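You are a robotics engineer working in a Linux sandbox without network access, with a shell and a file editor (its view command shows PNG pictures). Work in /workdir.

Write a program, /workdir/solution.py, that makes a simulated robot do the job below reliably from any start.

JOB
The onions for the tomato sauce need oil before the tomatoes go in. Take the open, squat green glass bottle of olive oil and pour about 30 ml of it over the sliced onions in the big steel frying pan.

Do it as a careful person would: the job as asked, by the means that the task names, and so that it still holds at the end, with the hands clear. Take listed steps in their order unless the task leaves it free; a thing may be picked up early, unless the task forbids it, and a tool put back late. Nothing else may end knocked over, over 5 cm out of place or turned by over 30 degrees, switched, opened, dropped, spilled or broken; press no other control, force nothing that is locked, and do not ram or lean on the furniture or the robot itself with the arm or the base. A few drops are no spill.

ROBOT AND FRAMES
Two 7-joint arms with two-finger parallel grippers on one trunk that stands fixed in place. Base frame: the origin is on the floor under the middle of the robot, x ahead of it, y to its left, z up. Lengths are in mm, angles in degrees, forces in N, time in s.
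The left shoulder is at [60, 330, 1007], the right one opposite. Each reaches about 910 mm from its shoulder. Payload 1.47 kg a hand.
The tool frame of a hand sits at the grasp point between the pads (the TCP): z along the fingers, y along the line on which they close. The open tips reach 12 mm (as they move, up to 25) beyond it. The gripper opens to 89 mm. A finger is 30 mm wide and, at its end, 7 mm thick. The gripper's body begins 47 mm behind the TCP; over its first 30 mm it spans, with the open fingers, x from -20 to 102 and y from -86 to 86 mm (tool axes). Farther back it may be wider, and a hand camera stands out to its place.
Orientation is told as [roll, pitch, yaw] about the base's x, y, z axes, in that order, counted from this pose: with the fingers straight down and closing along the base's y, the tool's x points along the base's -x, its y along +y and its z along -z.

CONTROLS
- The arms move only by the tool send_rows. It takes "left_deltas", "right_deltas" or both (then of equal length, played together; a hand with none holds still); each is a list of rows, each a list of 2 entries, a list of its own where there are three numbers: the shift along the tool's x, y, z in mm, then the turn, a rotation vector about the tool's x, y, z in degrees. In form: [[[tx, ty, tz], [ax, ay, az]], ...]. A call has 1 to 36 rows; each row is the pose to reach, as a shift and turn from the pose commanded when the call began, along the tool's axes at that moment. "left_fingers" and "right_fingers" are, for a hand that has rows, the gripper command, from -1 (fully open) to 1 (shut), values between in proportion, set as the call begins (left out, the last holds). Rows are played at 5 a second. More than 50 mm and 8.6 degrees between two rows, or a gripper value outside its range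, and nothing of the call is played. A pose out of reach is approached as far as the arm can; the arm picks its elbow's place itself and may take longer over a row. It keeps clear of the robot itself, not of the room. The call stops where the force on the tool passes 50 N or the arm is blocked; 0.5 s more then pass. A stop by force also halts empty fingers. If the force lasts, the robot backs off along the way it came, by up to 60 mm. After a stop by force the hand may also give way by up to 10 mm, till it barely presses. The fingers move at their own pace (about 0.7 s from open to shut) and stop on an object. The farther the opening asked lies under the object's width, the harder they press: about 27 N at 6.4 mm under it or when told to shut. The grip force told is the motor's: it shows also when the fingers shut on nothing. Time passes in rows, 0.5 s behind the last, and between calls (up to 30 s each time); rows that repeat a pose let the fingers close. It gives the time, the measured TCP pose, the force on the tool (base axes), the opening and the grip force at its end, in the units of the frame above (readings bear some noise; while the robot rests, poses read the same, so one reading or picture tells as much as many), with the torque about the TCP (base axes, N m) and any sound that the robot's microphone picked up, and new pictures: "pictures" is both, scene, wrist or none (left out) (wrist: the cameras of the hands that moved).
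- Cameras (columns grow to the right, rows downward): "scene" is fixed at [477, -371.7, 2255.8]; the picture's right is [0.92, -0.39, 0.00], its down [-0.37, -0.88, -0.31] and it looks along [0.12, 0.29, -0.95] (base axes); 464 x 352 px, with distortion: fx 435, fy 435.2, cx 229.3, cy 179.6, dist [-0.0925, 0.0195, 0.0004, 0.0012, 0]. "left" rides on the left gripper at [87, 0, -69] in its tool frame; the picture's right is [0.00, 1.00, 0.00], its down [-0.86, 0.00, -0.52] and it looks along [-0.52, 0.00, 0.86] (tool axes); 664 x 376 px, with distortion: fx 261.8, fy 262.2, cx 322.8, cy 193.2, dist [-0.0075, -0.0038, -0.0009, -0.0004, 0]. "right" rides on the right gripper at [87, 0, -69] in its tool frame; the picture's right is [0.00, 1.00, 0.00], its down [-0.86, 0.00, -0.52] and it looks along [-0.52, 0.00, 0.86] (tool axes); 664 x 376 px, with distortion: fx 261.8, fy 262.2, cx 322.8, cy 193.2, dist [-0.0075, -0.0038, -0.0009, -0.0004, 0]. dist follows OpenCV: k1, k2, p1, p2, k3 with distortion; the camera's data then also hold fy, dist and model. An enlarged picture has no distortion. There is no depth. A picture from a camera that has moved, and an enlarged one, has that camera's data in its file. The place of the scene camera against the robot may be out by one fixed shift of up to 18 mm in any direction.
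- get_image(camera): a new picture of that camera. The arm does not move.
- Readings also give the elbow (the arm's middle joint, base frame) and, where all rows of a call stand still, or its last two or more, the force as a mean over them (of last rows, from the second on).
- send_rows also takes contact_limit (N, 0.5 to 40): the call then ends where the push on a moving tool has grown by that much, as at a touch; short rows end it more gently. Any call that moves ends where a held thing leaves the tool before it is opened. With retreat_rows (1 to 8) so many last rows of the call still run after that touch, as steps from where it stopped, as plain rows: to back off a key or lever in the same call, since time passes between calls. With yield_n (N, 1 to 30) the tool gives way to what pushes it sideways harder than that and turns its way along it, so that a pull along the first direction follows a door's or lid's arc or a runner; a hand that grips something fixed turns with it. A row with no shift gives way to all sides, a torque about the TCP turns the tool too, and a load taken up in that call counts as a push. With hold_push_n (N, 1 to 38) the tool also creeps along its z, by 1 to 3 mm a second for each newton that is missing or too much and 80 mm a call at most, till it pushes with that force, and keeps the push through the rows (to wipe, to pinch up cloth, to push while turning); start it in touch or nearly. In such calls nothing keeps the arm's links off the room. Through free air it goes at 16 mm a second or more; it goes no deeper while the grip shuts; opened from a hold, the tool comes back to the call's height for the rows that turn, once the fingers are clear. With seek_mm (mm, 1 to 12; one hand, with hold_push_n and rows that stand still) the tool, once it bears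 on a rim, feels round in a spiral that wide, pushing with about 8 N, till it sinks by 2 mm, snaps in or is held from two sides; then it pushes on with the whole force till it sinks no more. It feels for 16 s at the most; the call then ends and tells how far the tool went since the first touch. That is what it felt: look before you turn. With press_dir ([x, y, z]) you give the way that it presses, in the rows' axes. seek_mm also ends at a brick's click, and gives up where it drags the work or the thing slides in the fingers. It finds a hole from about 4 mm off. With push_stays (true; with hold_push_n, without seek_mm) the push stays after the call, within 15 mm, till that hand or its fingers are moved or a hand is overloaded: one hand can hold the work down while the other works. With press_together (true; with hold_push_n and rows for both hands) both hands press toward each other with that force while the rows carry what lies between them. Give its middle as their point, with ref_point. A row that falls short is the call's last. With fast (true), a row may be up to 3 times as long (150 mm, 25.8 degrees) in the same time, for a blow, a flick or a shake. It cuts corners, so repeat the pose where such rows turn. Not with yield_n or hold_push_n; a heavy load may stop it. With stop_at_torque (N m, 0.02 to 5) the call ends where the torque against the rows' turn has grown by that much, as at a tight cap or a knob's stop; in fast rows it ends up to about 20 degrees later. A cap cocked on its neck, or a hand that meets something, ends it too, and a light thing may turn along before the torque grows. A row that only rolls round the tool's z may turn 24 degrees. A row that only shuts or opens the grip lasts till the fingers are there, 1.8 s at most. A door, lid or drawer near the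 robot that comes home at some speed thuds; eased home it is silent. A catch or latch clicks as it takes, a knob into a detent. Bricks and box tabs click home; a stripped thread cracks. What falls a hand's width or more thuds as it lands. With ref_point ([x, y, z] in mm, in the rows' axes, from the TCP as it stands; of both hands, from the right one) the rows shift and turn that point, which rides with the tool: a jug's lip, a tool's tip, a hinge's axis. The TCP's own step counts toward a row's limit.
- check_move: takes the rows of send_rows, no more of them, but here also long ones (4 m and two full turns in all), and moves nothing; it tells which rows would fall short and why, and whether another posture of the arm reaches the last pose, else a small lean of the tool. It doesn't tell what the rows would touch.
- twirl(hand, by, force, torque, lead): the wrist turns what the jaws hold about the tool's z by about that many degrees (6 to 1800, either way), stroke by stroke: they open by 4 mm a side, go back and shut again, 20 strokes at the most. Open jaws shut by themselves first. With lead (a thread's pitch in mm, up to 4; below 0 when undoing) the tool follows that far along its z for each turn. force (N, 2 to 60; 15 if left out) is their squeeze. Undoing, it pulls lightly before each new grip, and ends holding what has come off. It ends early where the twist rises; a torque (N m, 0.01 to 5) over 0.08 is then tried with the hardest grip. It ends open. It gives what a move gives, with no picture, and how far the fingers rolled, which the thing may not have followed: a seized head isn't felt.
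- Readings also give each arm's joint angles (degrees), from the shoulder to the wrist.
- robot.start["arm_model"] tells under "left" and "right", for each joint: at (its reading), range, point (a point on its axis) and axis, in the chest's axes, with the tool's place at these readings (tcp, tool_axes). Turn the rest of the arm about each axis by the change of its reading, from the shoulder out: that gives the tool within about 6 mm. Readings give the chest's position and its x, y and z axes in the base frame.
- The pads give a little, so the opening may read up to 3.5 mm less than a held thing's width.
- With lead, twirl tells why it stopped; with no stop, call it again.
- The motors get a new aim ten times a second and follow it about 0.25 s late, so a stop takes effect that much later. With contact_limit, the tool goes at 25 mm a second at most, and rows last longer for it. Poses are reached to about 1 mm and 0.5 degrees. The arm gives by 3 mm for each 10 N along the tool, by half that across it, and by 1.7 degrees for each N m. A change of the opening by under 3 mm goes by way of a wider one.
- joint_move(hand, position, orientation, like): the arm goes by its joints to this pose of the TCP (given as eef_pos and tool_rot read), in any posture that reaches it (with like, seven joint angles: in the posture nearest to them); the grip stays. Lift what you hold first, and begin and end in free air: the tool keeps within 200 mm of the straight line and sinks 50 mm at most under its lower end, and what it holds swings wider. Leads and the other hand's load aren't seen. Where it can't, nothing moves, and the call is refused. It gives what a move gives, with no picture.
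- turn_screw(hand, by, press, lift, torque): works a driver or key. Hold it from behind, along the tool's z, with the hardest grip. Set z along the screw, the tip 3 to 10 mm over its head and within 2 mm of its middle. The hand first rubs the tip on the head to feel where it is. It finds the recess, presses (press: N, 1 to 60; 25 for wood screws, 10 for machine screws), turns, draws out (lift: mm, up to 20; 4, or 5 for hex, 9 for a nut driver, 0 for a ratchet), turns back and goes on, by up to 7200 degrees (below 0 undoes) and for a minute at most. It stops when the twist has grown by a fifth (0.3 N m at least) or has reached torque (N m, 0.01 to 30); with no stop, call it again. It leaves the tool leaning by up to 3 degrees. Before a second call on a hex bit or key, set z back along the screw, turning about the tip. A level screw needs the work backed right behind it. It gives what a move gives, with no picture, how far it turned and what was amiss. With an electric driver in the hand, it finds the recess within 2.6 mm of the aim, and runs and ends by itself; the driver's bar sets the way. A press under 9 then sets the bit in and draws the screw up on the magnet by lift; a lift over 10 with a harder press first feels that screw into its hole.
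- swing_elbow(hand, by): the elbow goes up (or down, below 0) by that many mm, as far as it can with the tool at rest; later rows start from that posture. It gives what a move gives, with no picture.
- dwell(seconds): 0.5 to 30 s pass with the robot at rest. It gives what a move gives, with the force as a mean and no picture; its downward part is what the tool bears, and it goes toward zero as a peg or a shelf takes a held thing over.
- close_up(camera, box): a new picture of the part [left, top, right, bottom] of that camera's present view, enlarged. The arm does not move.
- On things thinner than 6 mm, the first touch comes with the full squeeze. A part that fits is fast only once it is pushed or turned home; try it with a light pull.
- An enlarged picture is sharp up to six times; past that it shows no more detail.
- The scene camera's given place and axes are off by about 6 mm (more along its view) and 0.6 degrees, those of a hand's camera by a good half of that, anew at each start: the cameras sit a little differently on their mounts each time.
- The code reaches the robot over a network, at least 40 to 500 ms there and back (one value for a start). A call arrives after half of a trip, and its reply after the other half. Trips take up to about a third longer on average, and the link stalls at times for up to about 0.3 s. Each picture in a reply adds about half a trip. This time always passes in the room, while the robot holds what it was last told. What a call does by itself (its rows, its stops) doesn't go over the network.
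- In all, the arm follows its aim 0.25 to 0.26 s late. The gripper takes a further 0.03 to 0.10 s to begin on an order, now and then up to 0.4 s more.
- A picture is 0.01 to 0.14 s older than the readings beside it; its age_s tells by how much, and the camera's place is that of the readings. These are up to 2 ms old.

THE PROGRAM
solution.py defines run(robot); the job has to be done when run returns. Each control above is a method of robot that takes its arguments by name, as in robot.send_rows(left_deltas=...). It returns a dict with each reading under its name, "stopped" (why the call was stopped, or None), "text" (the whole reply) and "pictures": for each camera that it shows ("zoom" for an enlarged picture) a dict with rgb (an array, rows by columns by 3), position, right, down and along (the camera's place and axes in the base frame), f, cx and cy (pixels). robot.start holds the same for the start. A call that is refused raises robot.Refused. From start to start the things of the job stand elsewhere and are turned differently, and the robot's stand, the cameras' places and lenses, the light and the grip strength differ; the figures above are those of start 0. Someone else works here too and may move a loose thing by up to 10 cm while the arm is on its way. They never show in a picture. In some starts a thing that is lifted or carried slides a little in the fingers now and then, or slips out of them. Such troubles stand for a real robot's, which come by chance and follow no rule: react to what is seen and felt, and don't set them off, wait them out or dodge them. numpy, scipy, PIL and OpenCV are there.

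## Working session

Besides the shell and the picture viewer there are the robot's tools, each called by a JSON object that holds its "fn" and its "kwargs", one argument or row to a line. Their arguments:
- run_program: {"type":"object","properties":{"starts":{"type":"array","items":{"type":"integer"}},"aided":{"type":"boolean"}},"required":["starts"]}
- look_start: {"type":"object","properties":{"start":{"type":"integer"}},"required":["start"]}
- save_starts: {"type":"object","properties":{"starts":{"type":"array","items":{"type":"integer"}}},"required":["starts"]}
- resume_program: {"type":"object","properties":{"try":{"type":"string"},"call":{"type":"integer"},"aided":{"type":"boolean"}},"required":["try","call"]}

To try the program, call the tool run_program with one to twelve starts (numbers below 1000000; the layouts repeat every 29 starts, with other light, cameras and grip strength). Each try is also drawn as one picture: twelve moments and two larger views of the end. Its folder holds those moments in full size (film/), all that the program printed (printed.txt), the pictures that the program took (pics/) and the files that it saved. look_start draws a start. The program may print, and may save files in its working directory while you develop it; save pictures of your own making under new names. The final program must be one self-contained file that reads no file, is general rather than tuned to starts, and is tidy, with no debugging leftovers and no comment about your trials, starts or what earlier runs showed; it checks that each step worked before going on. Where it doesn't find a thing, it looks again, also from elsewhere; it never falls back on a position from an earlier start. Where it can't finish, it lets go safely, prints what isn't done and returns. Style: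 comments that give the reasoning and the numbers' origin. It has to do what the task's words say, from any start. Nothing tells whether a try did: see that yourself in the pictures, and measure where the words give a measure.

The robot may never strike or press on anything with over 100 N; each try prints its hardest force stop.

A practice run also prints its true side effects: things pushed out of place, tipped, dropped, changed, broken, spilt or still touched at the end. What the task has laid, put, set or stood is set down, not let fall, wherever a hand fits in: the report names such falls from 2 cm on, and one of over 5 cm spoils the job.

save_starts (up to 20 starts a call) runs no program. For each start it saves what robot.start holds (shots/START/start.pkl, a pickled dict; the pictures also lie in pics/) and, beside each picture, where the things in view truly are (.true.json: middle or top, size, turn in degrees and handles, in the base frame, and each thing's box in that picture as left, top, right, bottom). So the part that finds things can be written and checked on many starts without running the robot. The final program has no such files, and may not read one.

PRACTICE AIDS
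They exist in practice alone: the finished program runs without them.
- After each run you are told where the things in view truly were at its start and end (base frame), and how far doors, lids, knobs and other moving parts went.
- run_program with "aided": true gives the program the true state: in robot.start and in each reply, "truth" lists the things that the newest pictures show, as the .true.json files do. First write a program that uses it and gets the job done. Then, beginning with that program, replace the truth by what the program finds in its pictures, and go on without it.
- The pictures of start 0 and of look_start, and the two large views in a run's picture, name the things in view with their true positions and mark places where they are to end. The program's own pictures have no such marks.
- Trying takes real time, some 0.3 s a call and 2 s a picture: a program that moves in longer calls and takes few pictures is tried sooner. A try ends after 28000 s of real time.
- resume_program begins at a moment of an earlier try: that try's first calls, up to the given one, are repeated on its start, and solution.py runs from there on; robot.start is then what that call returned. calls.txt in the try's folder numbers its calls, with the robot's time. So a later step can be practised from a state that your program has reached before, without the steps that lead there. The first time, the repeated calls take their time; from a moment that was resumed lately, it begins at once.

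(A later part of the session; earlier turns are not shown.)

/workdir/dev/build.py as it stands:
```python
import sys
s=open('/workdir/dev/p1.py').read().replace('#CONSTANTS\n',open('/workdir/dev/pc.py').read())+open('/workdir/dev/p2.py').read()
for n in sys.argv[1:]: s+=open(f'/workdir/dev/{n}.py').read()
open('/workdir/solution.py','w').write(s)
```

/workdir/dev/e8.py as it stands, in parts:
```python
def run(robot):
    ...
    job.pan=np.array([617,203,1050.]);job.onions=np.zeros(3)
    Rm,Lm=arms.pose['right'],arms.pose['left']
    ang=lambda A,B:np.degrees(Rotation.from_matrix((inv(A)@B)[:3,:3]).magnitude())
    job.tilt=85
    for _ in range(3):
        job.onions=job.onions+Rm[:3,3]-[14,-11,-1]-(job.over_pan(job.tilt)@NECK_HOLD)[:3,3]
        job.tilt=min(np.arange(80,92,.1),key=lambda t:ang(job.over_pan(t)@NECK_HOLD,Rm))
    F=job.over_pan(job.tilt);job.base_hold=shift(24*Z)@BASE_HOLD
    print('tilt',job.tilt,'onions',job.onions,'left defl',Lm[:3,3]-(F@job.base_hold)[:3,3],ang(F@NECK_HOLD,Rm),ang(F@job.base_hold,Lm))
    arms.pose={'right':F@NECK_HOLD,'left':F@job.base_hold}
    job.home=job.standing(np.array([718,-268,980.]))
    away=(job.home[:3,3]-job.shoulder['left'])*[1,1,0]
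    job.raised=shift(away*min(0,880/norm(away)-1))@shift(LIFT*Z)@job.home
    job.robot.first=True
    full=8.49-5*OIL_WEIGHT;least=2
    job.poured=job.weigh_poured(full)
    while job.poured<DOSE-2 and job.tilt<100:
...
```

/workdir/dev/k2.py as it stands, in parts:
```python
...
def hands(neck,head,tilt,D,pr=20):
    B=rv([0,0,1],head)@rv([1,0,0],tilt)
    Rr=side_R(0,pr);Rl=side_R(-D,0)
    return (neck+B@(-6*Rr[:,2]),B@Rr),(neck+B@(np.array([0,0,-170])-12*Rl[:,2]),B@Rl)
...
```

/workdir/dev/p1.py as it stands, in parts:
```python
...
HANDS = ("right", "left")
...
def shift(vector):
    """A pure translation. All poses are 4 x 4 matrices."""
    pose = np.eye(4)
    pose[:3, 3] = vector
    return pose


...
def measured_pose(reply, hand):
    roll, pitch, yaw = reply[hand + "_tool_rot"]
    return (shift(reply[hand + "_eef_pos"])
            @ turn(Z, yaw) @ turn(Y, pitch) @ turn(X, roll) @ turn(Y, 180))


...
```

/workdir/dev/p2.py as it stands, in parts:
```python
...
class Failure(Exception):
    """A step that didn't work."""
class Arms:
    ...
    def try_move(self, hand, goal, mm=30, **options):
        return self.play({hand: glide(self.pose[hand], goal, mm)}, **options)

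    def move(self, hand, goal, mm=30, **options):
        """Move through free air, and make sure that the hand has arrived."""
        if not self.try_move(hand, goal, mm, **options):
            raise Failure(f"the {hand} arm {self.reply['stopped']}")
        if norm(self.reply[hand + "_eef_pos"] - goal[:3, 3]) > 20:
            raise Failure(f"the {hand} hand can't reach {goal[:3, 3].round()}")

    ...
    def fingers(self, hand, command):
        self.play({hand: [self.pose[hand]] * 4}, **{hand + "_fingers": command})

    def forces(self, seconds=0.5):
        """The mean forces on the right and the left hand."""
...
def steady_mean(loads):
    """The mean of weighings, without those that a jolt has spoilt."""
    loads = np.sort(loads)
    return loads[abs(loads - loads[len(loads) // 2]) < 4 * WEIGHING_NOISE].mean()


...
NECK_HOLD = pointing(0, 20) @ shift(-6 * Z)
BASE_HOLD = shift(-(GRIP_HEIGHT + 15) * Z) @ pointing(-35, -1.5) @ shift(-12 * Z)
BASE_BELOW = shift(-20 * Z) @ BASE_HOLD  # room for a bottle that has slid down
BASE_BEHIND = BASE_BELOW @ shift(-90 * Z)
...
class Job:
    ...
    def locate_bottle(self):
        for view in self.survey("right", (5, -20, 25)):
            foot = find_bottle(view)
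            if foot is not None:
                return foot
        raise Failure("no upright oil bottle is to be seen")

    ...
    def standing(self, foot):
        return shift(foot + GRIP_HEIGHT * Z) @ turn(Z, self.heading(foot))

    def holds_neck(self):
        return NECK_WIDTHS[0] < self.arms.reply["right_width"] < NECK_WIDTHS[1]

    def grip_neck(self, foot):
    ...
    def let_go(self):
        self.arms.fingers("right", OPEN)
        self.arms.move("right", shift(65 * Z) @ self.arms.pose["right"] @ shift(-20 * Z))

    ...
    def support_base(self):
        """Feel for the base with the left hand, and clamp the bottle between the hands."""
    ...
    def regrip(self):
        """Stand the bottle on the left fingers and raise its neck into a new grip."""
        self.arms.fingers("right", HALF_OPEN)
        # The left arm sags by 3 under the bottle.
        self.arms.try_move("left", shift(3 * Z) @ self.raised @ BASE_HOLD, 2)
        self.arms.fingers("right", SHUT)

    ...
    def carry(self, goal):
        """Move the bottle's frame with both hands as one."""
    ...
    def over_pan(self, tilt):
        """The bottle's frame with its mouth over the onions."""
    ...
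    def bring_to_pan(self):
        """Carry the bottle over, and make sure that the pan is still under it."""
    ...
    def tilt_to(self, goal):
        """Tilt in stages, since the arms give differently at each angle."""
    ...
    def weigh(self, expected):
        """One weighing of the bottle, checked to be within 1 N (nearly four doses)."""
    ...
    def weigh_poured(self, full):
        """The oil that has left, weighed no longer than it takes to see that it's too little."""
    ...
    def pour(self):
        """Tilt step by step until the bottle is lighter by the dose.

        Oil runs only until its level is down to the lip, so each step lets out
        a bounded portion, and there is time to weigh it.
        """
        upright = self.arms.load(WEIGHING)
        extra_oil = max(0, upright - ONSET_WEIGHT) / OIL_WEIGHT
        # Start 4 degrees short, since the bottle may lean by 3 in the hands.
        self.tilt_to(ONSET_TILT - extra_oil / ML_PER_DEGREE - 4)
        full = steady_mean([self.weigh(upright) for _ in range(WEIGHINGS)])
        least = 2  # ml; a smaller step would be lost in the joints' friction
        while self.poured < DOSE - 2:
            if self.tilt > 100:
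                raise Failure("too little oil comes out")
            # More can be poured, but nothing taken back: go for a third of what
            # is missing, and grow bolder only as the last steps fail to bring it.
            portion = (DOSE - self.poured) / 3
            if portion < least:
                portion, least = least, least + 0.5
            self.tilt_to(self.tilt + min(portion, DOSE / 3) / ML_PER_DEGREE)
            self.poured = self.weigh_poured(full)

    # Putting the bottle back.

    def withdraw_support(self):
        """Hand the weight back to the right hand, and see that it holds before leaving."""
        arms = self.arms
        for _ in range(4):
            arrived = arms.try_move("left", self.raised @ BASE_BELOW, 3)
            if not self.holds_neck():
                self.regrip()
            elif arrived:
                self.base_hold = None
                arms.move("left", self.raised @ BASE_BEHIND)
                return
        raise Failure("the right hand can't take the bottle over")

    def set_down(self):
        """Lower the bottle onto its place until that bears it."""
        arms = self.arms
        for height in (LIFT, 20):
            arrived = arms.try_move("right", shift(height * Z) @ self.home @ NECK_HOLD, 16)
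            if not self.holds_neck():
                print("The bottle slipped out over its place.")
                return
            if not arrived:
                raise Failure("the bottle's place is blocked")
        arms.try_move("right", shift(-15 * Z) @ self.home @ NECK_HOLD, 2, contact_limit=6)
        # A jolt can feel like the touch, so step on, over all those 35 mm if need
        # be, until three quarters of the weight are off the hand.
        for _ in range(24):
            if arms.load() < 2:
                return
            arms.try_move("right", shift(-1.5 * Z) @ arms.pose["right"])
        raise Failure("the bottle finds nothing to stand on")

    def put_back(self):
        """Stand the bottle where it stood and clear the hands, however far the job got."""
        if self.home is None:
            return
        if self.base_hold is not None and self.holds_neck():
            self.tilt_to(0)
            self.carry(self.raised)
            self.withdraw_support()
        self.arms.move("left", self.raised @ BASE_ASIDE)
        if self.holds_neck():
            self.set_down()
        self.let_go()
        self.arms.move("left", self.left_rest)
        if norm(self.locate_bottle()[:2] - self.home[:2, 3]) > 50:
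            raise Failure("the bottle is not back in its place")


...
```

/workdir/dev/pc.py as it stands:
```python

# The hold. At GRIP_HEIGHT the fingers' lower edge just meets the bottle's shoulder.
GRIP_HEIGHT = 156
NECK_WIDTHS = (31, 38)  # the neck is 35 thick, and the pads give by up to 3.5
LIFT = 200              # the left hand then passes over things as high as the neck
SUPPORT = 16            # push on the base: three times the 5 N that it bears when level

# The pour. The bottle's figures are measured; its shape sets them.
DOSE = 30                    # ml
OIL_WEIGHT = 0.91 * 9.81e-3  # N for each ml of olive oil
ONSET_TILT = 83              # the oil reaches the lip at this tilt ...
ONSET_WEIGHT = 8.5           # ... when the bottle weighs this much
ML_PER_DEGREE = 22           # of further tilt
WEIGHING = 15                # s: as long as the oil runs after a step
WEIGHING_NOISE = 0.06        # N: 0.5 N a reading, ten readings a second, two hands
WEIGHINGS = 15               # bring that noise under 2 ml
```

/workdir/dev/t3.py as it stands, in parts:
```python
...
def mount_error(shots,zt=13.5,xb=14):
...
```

View /workdir/dev/m.png

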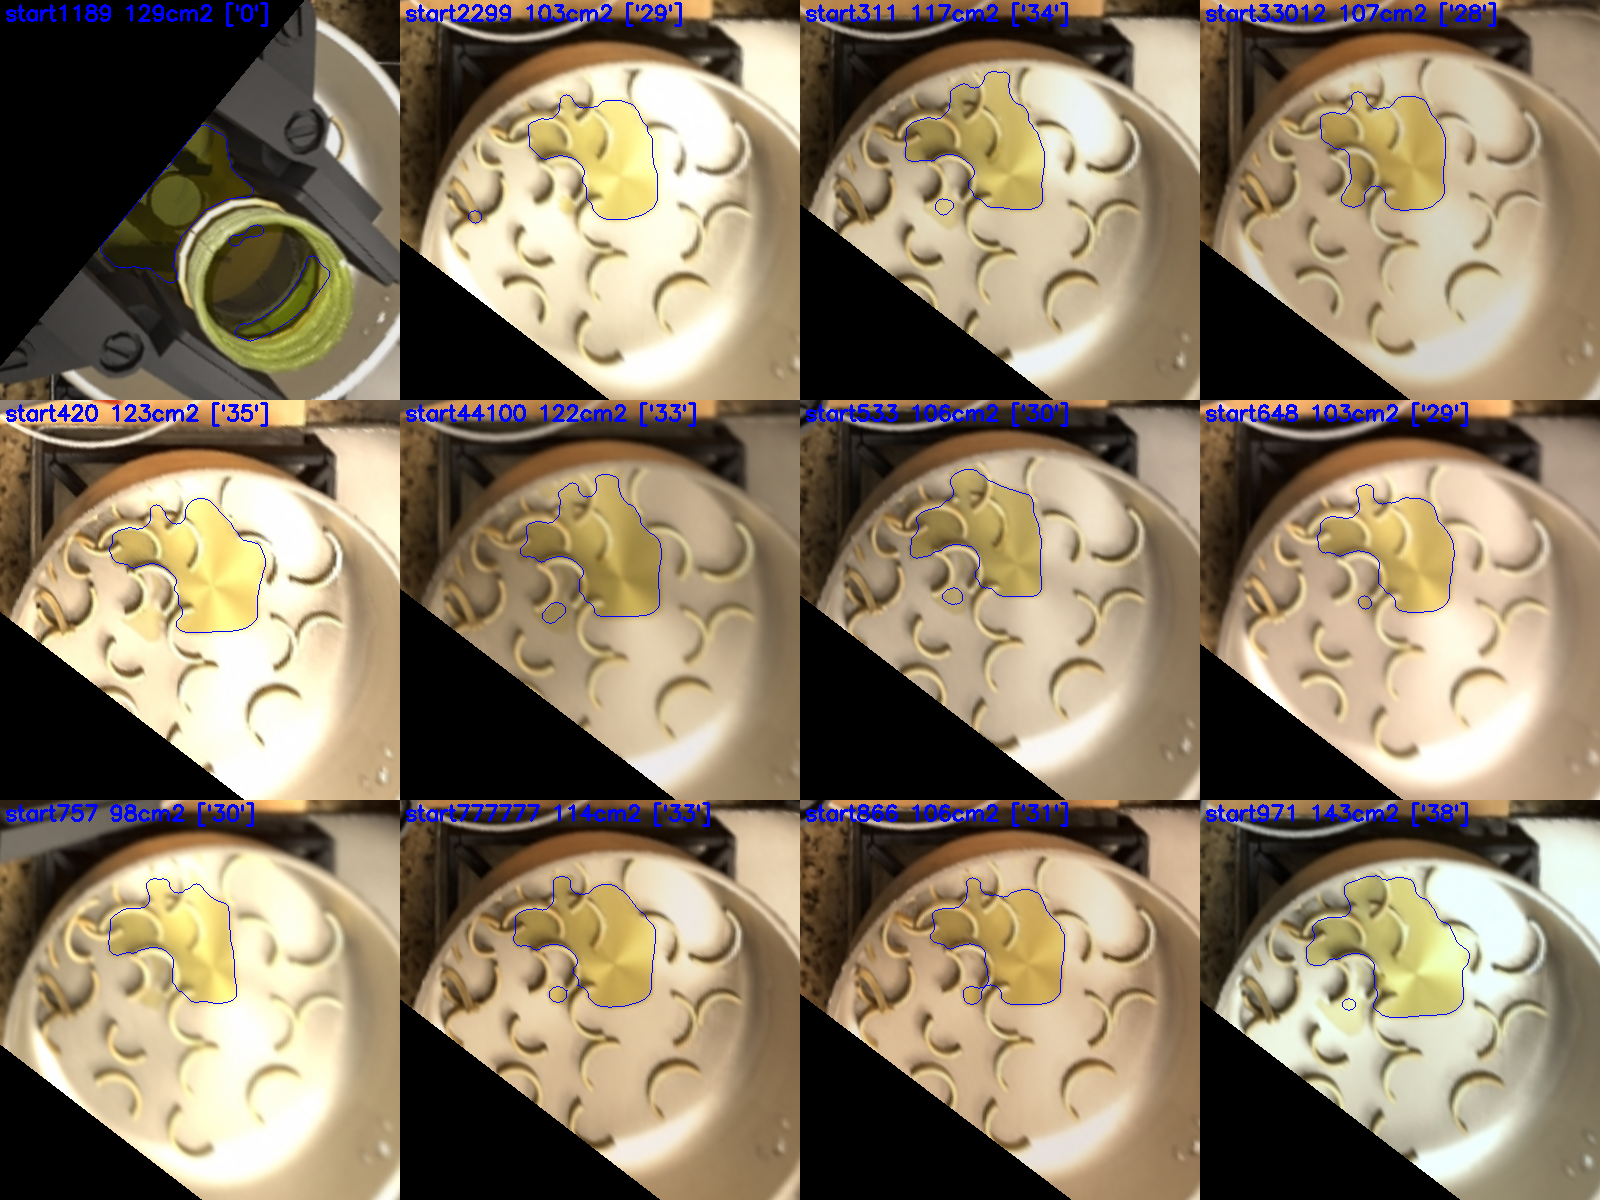

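```bash
cd /workdir; python - <<'EOF'
import glob
for d in sorted(glob.glob('runs/01[0-9]_*')+glob.glob('runs/020_*')+glob.glob('runs/022_*')+glob.glob('runs/028_*')):
    try: C=[l.split() for l in open(d+'/calls.txt')]
    except: continue
    C=[c for c in C if len(c)>=4 and c[0].isdigit()]
    g=[i for i,c in enumerate(C) if c[3]=='get_image']
    if len(C)<80 or len(g)<2: continue
    # the longest span between pictures
    a,b=max(zip(g,g[1:]+[len(C)]),key=lambda p:p[1]-p[0])
    dd=[i for i in range(a,b) if C[i][3]=='dwell']
    longd=[i for i in dd if float(C[i][1])-float(C[i-1][1])>3.2]
    if not longd: continue
    ev=[C[i][1] for i in range(a+1,longd[-1]) if C[i][3]=='send_rows' and C[i+1][3]=='send_rows']
    steps=sum(C[i][3]=='send_rows' and (i-1) in longd for i in range(a+1,longd[-1]))
    print(d[5:],'steps',steps,'double',ev,open(d+'/printed.txt').read().strip().replace('\n',' | ')[-90:])
EOF
cd dev; ls lg; cat steps2.py; cat sim2.py
```

```text
012_start2 steps 0 double []  the bottle no longer rests in both hands; the bottle doesn't sit firmly between the hands
012_start30 steps 10 double [] 68.  206. 1057.] [-19. -35.   0.] home [ 719.3 -267.6 1137. ] | About 30 ml of oil poured.
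013_start0 steps 14 double [] for it again. | The bottle slipped out; looking for it again. | Poured about 30 ml of oil.
013_start2 steps 14 double [] Poured about 37 ml of oil.
013_start3 steps 15 double [] Poured about 30 ml of oil.
013_start4 steps 14 double [] Poured about 30 ml of oil.
013_start5 steps 15 double [] Poured about 41 ml of oil.
013_start6 steps 16 double [] Poured about 34 ml of oil.
013_start7 steps 13 double [] The bottle slipped out; looking for it again. | Poured about 32 ml of oil.
013_start8 steps 13 double [] Poured about 33 ml of oil.
014_start5 steps 1 double [] 84.8 15 34.7 | 85.1 16 29.7 | 85.4 31 42.0 | 85.7 33 38.1
015_start101 steps 24 double [] The bottle slipped out; looking for it again. | Poured about 33 ml of oil.
015_start102 steps 24 double [] Poured about 33 ml of oil.
015_start103 steps 20 double [] Poured about 29 ml of oil.
015_start104 steps 22 double [] Poured about 32 ml of oil.
015_start105 steps 22 double [] Poured about 35 ml of oil.
015_start106 steps 18 double [] Poured about 30 ml of oil.
015_start107 steps 17 double [] Poured about 674 ml of oil.
015_start108 steps 21 double [] Poured about 29 ml of oil.
015_start109 steps 19 double [] Poured about 31 ml of oil.
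015_start110 steps 21 double [] Poured about 29 ml of oil.
016_start107 steps 17 double [] 7, 278.3, 1151.7] m[-14.21, 7.62, 0.0] c[-14.2, 7.8, -0.3] t[0.26, 0.18, -0.33] w45.4 None
017_start107 steps 25 double [] [-2.68  2.16 -0.76] 8.32 [595.2, 164.6, 1154.6] [460.2, 279.4, 1152.1] | 8.246666666666666
018_start107 steps 30 double []  14.9 [-0.01, 0.02, 0.03] | -2 None None [-5.   5.1  0.1] 7.48 0.0 15.0 [0.02, 0.02, 0.12]
019_start107 steps 21 double ['688.0'] 0.3 [-12.39, 7.59, -4.82] 761.9 | 63 769.1 2.3 | 42 776.2 2.4 | 21 780.9 0.9 | 0 785.5 1.3
020_start203 steps 16 double [] Poured about 29 ml of oil.
020_start204 steps 30 double ['501.1', '538.8', '677.2'] Poured about 29 ml of oil.
020_start205 steps 15 double [] Poured about 29 ml of oil.
020_start206 steps 18 double [] Poured about 31 ml of oil.
020_start207 steps 20 double [] Poured about 31 ml of oil.
020_start208 steps 16 double [] The bottle slipped out; looking for it again. | Poured about 30 ml of oil.
020_start209 steps 20 double [] Poured about 35 ml of oil.
020_start210 steps 18 double []  bottle isn't put back: the bottle finds nothing to stand on. | Poured about 31 ml of oil.
020_start211 steps 15 double [] Poured about 31 ml of oil.
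020_start212 steps 15 double [] Poured about 30 ml of oil.
020_start213 steps 17 double [] Poured about 36 ml of oil.
020_start214 steps 16 double [] Poured about 28 ml of oil.
022_start1015 steps 15 double [] Poured about 29 ml of oil.
022_start12345 steps 18 double [] Poured about 28 ml of oil.
022_start2002 steps 17 double [] Poured about 30 ml of oil.
022_start3019 steps 16 double [] Poured about 28 ml of oil.
022_start4010 steps 15 double []  the controller broke the call off; the robot may have moved. | Poured about 15 ml of oil.
022_start5000 steps 19 double [] Poured about 30 ml of oil.
022_start54321 steps 18 double [] Poured about 34 ml of oil.
022_start6001 steps 17 double []  the controller broke the call off; the robot may have moved. | Poured about 15 ml of oil.
022_start7002 steps 17 double [] Poured about 29 ml of oil.
022_start8003 steps 16 double [] Poured about 29 ml of oil.
022_start9004 steps 20 double [] Poured about 34 ml of oil.
022_start99999 steps 15 double [] Poured about 30 ml of oil.
028_start1189 steps 12 double ['112.4', '466.6'] e arm was blocked; the commanded pose is now the measured one. | Poured about 0 ml of oil.
028_start2299 steps 16 double [] The bottle slipped out; looking for it again. | Poured about 29 ml of oil.
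028_start311 steps 19 double [] Poured about 34 ml of oil.
028_start33012 steps 16 double [] Poured about 28 ml of oil.
028_start420 steps 19 double [] Poured about 35 ml of oil.
028_start44100 steps 19 double [] Poured about 33 ml of oil.
028_start533 steps 21 double [] Poured about 30 ml of oil.
028_start648 steps 17 double [] Poured about 29 ml of oil.
028_start757 steps 18 double [] Poured about 30 ml of oil.
028_start777777 steps 20 double [] The bottle slipped out; looking for it again. | Poured about 33 ml of oil.
028_start866 steps 17 double [] Poured about 31 ml of oil.
028_start971 steps 20 double [] Poured about 38 ml of oil.
lg
import re,sys,numpy as np
for d in sys.argv[2:]:
    G=[]
    for l in open(f'/workdir/runs/{d}/log.txt'):
        if 'pour' in l and '/forces' in l and 'tighten' not in l and 'cmd0.0' not in l:
            c=float(re.search(r'cmd([\d.]+)',l)[1])
            R=np.array(eval(re.search(r' R(\[.*?\])',l)[1]));L=np.array(eval(re.search(r' L(\[.*?\])',l)[1]))
            if not G or G[-1][0]!=c:G.append((c,[],[]))
            G[-1][1].append(float(re.search(r' W([-\d.]+)',l)[1]));G[-1][2].append(np.degrees((L[2]-R[2])/171))
    w0=np.mean(G[0][1])
    print(d,round(w0,3),round(np.mean(sum([g[1] for g in G[:-4]],[])),3))
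    for c,v,t in G[-int(sys.argv[1]):]:
        v=(w0-np.array(v))/.00893;print('   ',c,f'meas {t[0]:.2f}..{t[-1]:.2f} n{len(v)} ml {v.mean():.0f}',v[:8].round().astype(int).tolist())
from sim import *
def C(w,step=.3,n0=12,n1=18,z=3,T=10,stop=3,K=27,g=.8,start=77,ahead=4,zl=3,back=2,floor=0):
    w.tilt(start)
    rec=[(0,w.load(T)) for _ in range(n0)];p=0;sg=11.2*np.sqrt(5/T)
    while 30-p>stop:
        w.tilt(w.th+max(floor/K,min(step,g*(30-p)/K)))
        full=np.mean([l for a,l in rec if a<w.th-back])
        L=[]
        for c in range(1,n1+1):
            L.append(w.load(T));p=full-np.mean(L);d=sg/np.sqrt(c)
            if -zl*d<p<30-ahead-z*d:break
        rec+=[(w.th,l) for l in L]
```

```bash
cd /workdir/dev; cat pud.py; for r in 020 022; do python pud.py right ../runs/${r}_start* | tr '\n' ' '; echo; done
```

```text
import glob,json,numpy as np,cv2,sys,re
sys.path.insert(0,'/workdir')
from solution import *
from PIL import Image
def load(f):
    p=json.load(open(f[:-3]+'json'));p['rgb']=np.array(Image.open(f).convert('RGB'));return p
ims=[]
cam=sys.argv[1]
for d in sys.argv[2:]:
    v=View(load(sorted(glob.glob(d+'/pics/*left.png'))[1]))
    pan=find_pan(v,np.arange(1030,1090,10),v.origin+450*v.axes[2],450)
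    v=View(load(sorted(glob.glob(d+f'/pics/*{cam}.png'))[-1]))
    t=np.arange(-200,200.)
    P=np.r_[pan[:2],991]+np.stack(np.meshgrid(t,t,[0]),-1)[:,:,0]
    px=v.pixels(P);im=np.dstack([sample(v.rgb[...,k],px) for k in range(3)])
    r,g,b=np.log(im+4).transpose(2,0,1)
    ins=np.hypot(*np.meshgrid(t,t))<150
    y=(g-b)+(g-r);y=y-np.median(y[ins]);y=cv2.medianBlur(y.astype(np.float32),5)
    top=np.percentile(y[ins],96)
    m=cv2.morphologyEx(((y>top*.45)&ins).astype(np.uint8),cv2.MORPH_OPEN,cv2.getStructuringElement(2,(13,13)))
    m=cv2.morphologyEx(m,cv2.MORPH_CLOSE,cv2.getStructuringElement(2,(17,17)))
    im=np.ascontiguousarray(im.clip(0,255).astype(np.uint8))
    cv2.drawContours(im,cv2.findContours(m,cv2.RETR_EXTERNAL,cv2.CHAIN_APPROX_NONE)[0],-1,(0,0,255),1)
    ml=re.findall(r'about (\d+) ml',open(d+'/printed.txt').read())
    s=f"{d.split('_')[-1]} {m.sum()/100:.0f}cm2 {ml}";print(s)
    cv2.putText(im,s,(5,20),0,.7,(0,0,255),2);ims.append(im)
while len(ims)%4:ims.append(0*ims[0])
Image.fromarray(np.vstack([np.hstack(ims[k:k+4]) for k in range(0,len(ims),4)])).save('/workdir/dev/m.png')
start203 101cm2 ['29'] start204 103cm2 ['29'] start205 116cm2 ['29'] start206 116cm2 ['31'] start207 130cm2 ['31'] start208 144cm2 ['30'] start209 140cm2 ['35'] start210 149cm2 ['31'] start211 102cm2 ['31'] start212 114cm2 ['30'] start213 124cm2 ['36'] start214 116cm2 ['28'] 
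start1015 99cm2 ['29'] start12345 117cm2 ['28'] start2002 111cm2 ['30'] start3019 108cm2 ['28'] start4010 95cm2 ['15'] start5000 116cm2 ['30'] start54321 136cm2 ['34'] start6001 119cm2 ['15'] start7002 111cm2 ['29'] start8003 109cm2 ['29'] start9004 118cm2 ['34'] start99999 105cm2 ['30'] 
```

```bash
cd /workdir/dev; cp p2.py p2_028.py; python - <<'EOF'
s=open('p2.py').read()
def sub(old,new):
    global s
    assert s.count(old)==1,old
    s=s.replace(old,new)
sub('''        return NECK_WIDTHS[0] < self.arms.reply["right_width"] < NECK_WIDTHS[1]
''','''        least, most = NECK_WIDTHS
        if self.base_hold is not None:
            most = np.inf  # a bottle that leans between the hands pries the jaws wider
        return least < self.arms.reply["right_width"] < most
''')
old=s[s.index('        # Start 4 degrees short'):s.index('    def set_down(self):')]
new='''        # Start 4 degrees short, since the bottle may lean by 3 in the hands.
        first_tilt = ONSET_TILT - extra_oil / ML_PER_DEGREE - 4
        self.tilt_to(first_tilt)
        full = steady_mean([self.weigh(upright) for _ in range(WEIGHINGS)])
        least = 2  # ml; a smaller step would be lost in the joints' friction
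        reseats = 0
        # The last portion overshoots the mark by 3 ml on average.
        while self.poured < DOSE - 3:
            if self.tilt > 100:
                raise Failure("too little oil comes out")
            # Each hand should bear half of the level bottle. If the neck bears
            # nearly all, the base has slid down the left fingers.
            on_right, _ = self.arms.forces()
            if -on_right[2] > 0.9 * full and reseats < 3:
                reseats += 1
                self.reseat()
                self.tilt_to(first_tilt + self.poured / ML_PER_DEGREE)
            # More can be poured, but nothing taken back: go for a third of what
            # is missing, and grow bolder only as the last steps fail to bring it.
            portion = (DOSE - self.poured) / 3
            if portion < least:
                portion, least = least, least + 0.5
            self.tilt_to(self.tilt + min(portion, DOSE / 3) / ML_PER_DEGREE)
            self.poured = self.weigh_poured(full)

    def reseat(self):
        """Let the bottle hang straight again, and clamp it anew."""
        print("The bottle's base has slid; seating it anew.")
        self.release_base()
        self.support_base()
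        self.bring_to_pan()

    # Putting the bottle back.

    def release_base(self):
        """Right the bottle over its place, and see that the right hand holds it alone."""
        self.tilt_to(0)
        self.carry(self.raised)
        for _ in range(4):
            arrived = self.arms.try_move("left", self.raised @ BASE_BELOW, 3)
            if not self.holds_neck():
                self.regrip()
            elif arrived:
                self.base_hold = None
                return
        raise Failure("the right hand can't take the bottle over")

'''
sub(old,new)
sub('''        if self.base_hold is not None and self.holds_neck():
            self.tilt_to(0)
            self.carry(self.raised)
            self.withdraw_support()
''','''        if self.base_hold is not None:
            if not self.holds_neck():
                # It lies somewhere under the hands, so they leave straight up.
                self.let_go()
                self.arms.move("left", shift(65 * Z) @ self.arms.pose["left"])
                raise Failure("it has fallen out of the hands")
            self.release_base()
            self.arms.move("left", self.raised @ BASE_BEHIND)
''')
open('p2.py','w').write(s)
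EOF
cat > e10.py <<'EOF'


def run(robot):
    class R:
        Refused=robot.Refused;start=robot.start
        def __getattr__(s,n):
            def call(**k):
                L=getattr(robot,n)(**k)
                if n!='get_image' and (n=='dwell' and k['seconds']!=3 or L['stopped']):
                    o=''
                    for t in L.get('truth',[]):
                        if 'oil bottle' in t['name']:
                            P = measured_pose(L, 'right') @ inv(NECK_HOLD)
                            o=f"tilt {t['tilt']} rel {(inv(P) @ np.r_[t['centre'], 1])[:3].round(1)}"
                    print(L['time'],round(job.tilt,1),L['right_width'],*[f"F{np.round(L[h+'_contact_force'],1)}" for h in HANDS],o,(L['stopped'] or '')[:60])
                return L
            return call
    job=Job(R());arms=job.arms
    job.pan=np.array([567,153,1050.]);job.onions=np.zeros(3);job.mount_error['right']=np.zeros(3)
    Rm,Lm=arms.pose['right'],arms.pose['left']
    ang=lambda A,B:np.degrees(Rotation.from_matrix((inv(A)@B)[:3,:3]).magnitude())
    job.tilt=84.4
    for _ in range(3):
        job.onions=job.onions+Rm[:3,3]-[14,-13,-3]-(job.over_pan(job.tilt)@NECK_HOLD)[:3,3]
    F=job.over_pan(job.tilt);job.base_hold=shift(24*Z)@BASE_HOLD
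    print('tilt',job.tilt,'onions',job.onions,'left defl',Lm[:3,3]-(F@job.base_hold)[:3,3],ang(F@NECK_HOLD,Rm),ang(F@job.base_hold,Lm))
    arms.pose={'right':F@NECK_HOLD,'left':F@job.base_hold}
    job.home=job.standing(np.array([668,-318,980.]))
    away=(job.home[:3,3]-job.shoulder['left'])*[1,1,0]
    job.raised=shift(away*min(0,880/norm(away)-1))@shift(LIFT*Z)@job.home
    arms.forces()
    job.reseat()
    job.tilt_to(79);print(job.weigh(8.5));job.tilt_to(81);print(job.weigh(8.5))
    job.put_back()
EOF
python build.py; python fake.py "[[668,-318,980]]"; python build.py e10
```

```text
Poured about 28 ml of oil.
[668, -318, 980] true 27.0 t 1111 ik 0.0
```

{"fn": "resume_program", "kwargs": {
  "try": "028_start1189",
  "call": 203,
  "aided": true
}}

```text
start 1189: the program ran to its end; ended at 822 s after 70 calls; force stops 0; side effects: none; picture: runs/030_start1189/film.png
truly, at the start (base frame, mm): olive oil bottle middle [668.0, -318.0, 1065.0], turned 175.0 degrees; frying pan middle [710.0, 211.0, 1033.0], turned 32.0 degrees; onion slice middle [474.0, 135.0, 1002.0], turned -130.0 degrees; onion slice middle [491.0, 85.0, 997.0], turned -128.0 degrees; tuna can middle [564.0, -557.0, 1103.0], turned 152.0 degrees; peeled tomato middle [451.0, -122.0, 1052.0]; onion slice middle [504.0, 80.0, 999.0], turned 179.0 degrees; onion slice middle [479.0, 176.0, 997.0], turned -158.0 degrees; parmesan chunk middle [467.0, -445.0, 1013.0], turned 166.0 degrees; onion slice middle [496.0, 145.0, 993.0], turned 61.0 degrees; onion slice middle [517.0, 75.0, 993.0], turned 134.0 degrees; peeled tomato middle [504.0, -114.0, 1039.0]; peeled tomato middle [450.0, -145.0, 1025.0]; onion slice middle [553.0, 71.0, 997.0], turned -85.0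 degrees; onion slice middle [550.0, 49.0, 993.0], turned 128.0 degrees; onion slice middle [558.0, 129.0, 993.0], turned 11.0 degrees
truly, at the end (base frame, mm): olive oil bottle middle [668.0, -315.0, 1065.0], turned -180.0 degrees; frying pan middle [710.0, 211.0, 1033.0], turned 32.0 degrees; onion slice middle [583.0, 119.0, 996.0], turned -41.0 degrees; onion slice middle [558.0, 129.0, 993.0], turned 11.0 degrees; onion slice middle [607.0, 171.0, 993.0], turned 163.0 degrees; onion slice middle [553.0, 71.0, 997.0], turned -85.0 degrees; onion slice middle [607.0, 78.0, 993.0], turned -7.0 degrees; onion slice middle [504.0, 80.0, 999.0], turned 179.0 degrees; onion slice middle [544.0, 198.0, 993.0], turned 137.0 degrees; onion slice middle [517.0, 75.0, 993.0], turned 134.0 degrees; onion slice middle [589.0, 29.0, 999.0], turned -24.0 degrees; onion slice middle [550.0, 49.0, 993.0], turned 128.0 degrees; onion slice middle [496.0, 145.0, 993.0], turned 61.0 degrees; onion slice middle [474.0, 135.0, 1002.0], turned -130.0 degrees; onion slice middle [491.0, 85.0, 997.0], turned -128.0 degrees; onion slice middle [618.0, 218.0, 993.0], turned -138.0 degrees
truly, parts that move: left hob knob turns from 0 (shut) to 210 (open) degrees: 0 at the start, 0 to 0 on the way, 0 at the end
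tilt 84.4 onions [ 34.80506723 -38.78235972   5.67711999] left defl [-2.7546111  11.26193018 -7.9856045 ] 2.28653399631365 1.3421648831804478
646.3 84.4 38.1 F[ 11.7 -13.7 -10.6] F[-12.5  13.3   2.1] tilt 74 rel [ -1.1  -9.9 -72.1] 
The bottle's base has slid; seating it anew.
651.0 63.3 38.1 F[ 10.4 -11.4  -3.5] F[-10.8  11.1  -5.1] tilt 53 rel [ -1.   -9.7 -72.5] 
655.8 42.2 38.1 F[  7.7 -10.    0.3] F[-8.3  8.7 -8.9] tilt 33 rel [ -1.4  -9.7 -72.1] 
660.5 21.1 37.7 F[ 4.8 -5.8  3.6] F[ -5.3   6.  -11.3] tilt 13 rel [ -1.   -9.1 -72.3] 
665.2 0.0 36.2 F[ 1.8 -5.3  2.8] F[ -2.9   5.1 -11.3] tilt 6 rel [ -1.2  -6.6 -71.8] 
667.9 0.0 36.2 F[ 2.8 -4.6  5.1] F[ -3.    3.8 -13.9] tilt 6 rel [ -1.1  -6.5 -71.8] 
683.1 0.0 34.8 F[ 0.7 -0.1 -6.2] F[ 1.   0.5 -1.9] tilt 2 rel [ -1.   -2.  -72.7] stopped in row 13 (left hand): the force on the tool changed
685.8 0.0 34.8 F[ 0.8 -2.   3.1] F[ -0.7   3.6 -11.5] tilt 2 rel [ -1.4  -2.2 -72.7] 
688.5 0.0 34.8 F[ 1.4 -2.6  4.9] F[ -2.1   2.6 -12.8] tilt 2 rel [ -1.   -2.2 -72.6] 
704.0 19.8 34.8 F[ 4.6 -1.9  2.8] F[ -4.6   2.2 -11. ] tilt 18 rel [ -1.2  -1.6 -71.9] 
706.7 19.8 34.8 F[ 5.4 -2.7  5.7] F[ -4.6   3.  -13.1] tilt 18 rel [ -1.4  -1.6 -72.6] 
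711.2 39.5 34.8 F[ 6.8 -4.3  4.5] F[ -7.    3.9 -13.3] tilt 38 rel [ -0.7  -1.2 -71.9] 
715.6 59.2 34.8 F[ 7.4 -4.8  0.3] F[-8.3  4.9 -8.5] tilt 57 rel [ -1.6  -1.5 -71.9] 
718.3 59.2 34.8 F[11.1 -6.   1.2] F[ -9.3   6.6 -10.1] tilt 57 rel [ -0.8  -1.4 -72.3] 
722.8 79.0 34.8 F[10.3 -7.9 -3.2] F[-11.1   7.9  -5.3] tilt 78 rel [ -3.   -0.8 -71.5] 
8.508
744.4 81.0 34.8 F[10.5 -7.8 -3.7] F[-10.    8.   -4.2] tilt 80 rel [ -2.5  -0.9 -71.8] 
8.388000000000002
768.1 60.8 34.8 F[10.8 -6.9  0. ] F[-10.9   6.7  -8. ] tilt 60 rel [ -2.   -1.3 -71.4] 
772.8 40.5 34.8 F[10.1 -5.7  4.9] F[ -9.1   4.7 -13.3] tilt 39 rel [ -1.4  -1.7 -71.4] 
777.6 20.2 34.8 F[ 6.  -3.   6.7] F[ -6.8   4.  -14.4] tilt 19 rel [ -1.7  -1.  -70.8] 
782.3 0.0 34.8 F[ 3.3 -0.4  5.6] F[ -3.4   0.8 -14.8] tilt 2 rel [ -1.9  -1.1 -70.9] 
805.7 0.0 34.8 F[ 1.2 -1.  -6. ] F[0.3 0.  0.8] tilt 0 rel [ -1.8  -1.3 -71.4] stopped in row 11 (right hand): the force on the tool change
807.0 0.0 34.8 F[ 1.2 -0.1 -4.8] F[0.2 0.2 0.4] tilt 0 rel [ -1.7  -1.1 -71.3] 
809.8 0.0 34.8 F[ 1.1 -1.2 -0.6] F[-0.4  0.5  0.7] tilt 0 rel [ -1.6  -1.4 -71.4]
```

```bash
cd /workdir/dev; python build.py; cp ../solution.py final_031.py; tail -22 ../solution.py; awk 'length>100' ../solution.py; python -c "
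for s in (1305,1412,1598,1717,2468,3579,14680,25791,360360,987654): print(s,s%29)"
```

```text
        self.arms.move("left", self.left_rest)
        if norm(self.locate_bottle()[:2] - self.home[:2, 3]) > 50:
            raise Failure("the bottle is not back in its place")


def run(robot):
    job = Job(robot)
    try:
        job.unwind_wrists()
        job.locate_pan()
        job.ready_left_arm()
        job.pick_up()
        job.support_base()
        job.bring_to_pan()
        job.pour()
    except (Failure, robot.Refused) as problem:
        print(f"The pouring isn't done: {problem}.")
    try:
        job.put_back()
    except (Failure, robot.Refused) as problem:
        print(f"The bottle isn't put back: {problem}.")
    print(f"Poured about {max(job.poured, 0):.0f} ml of oil.")
1305 0
1412 20
1598 3
1717 6
2468 3
3579 12
14680 6
25791 10
360360 6
987654 1
```

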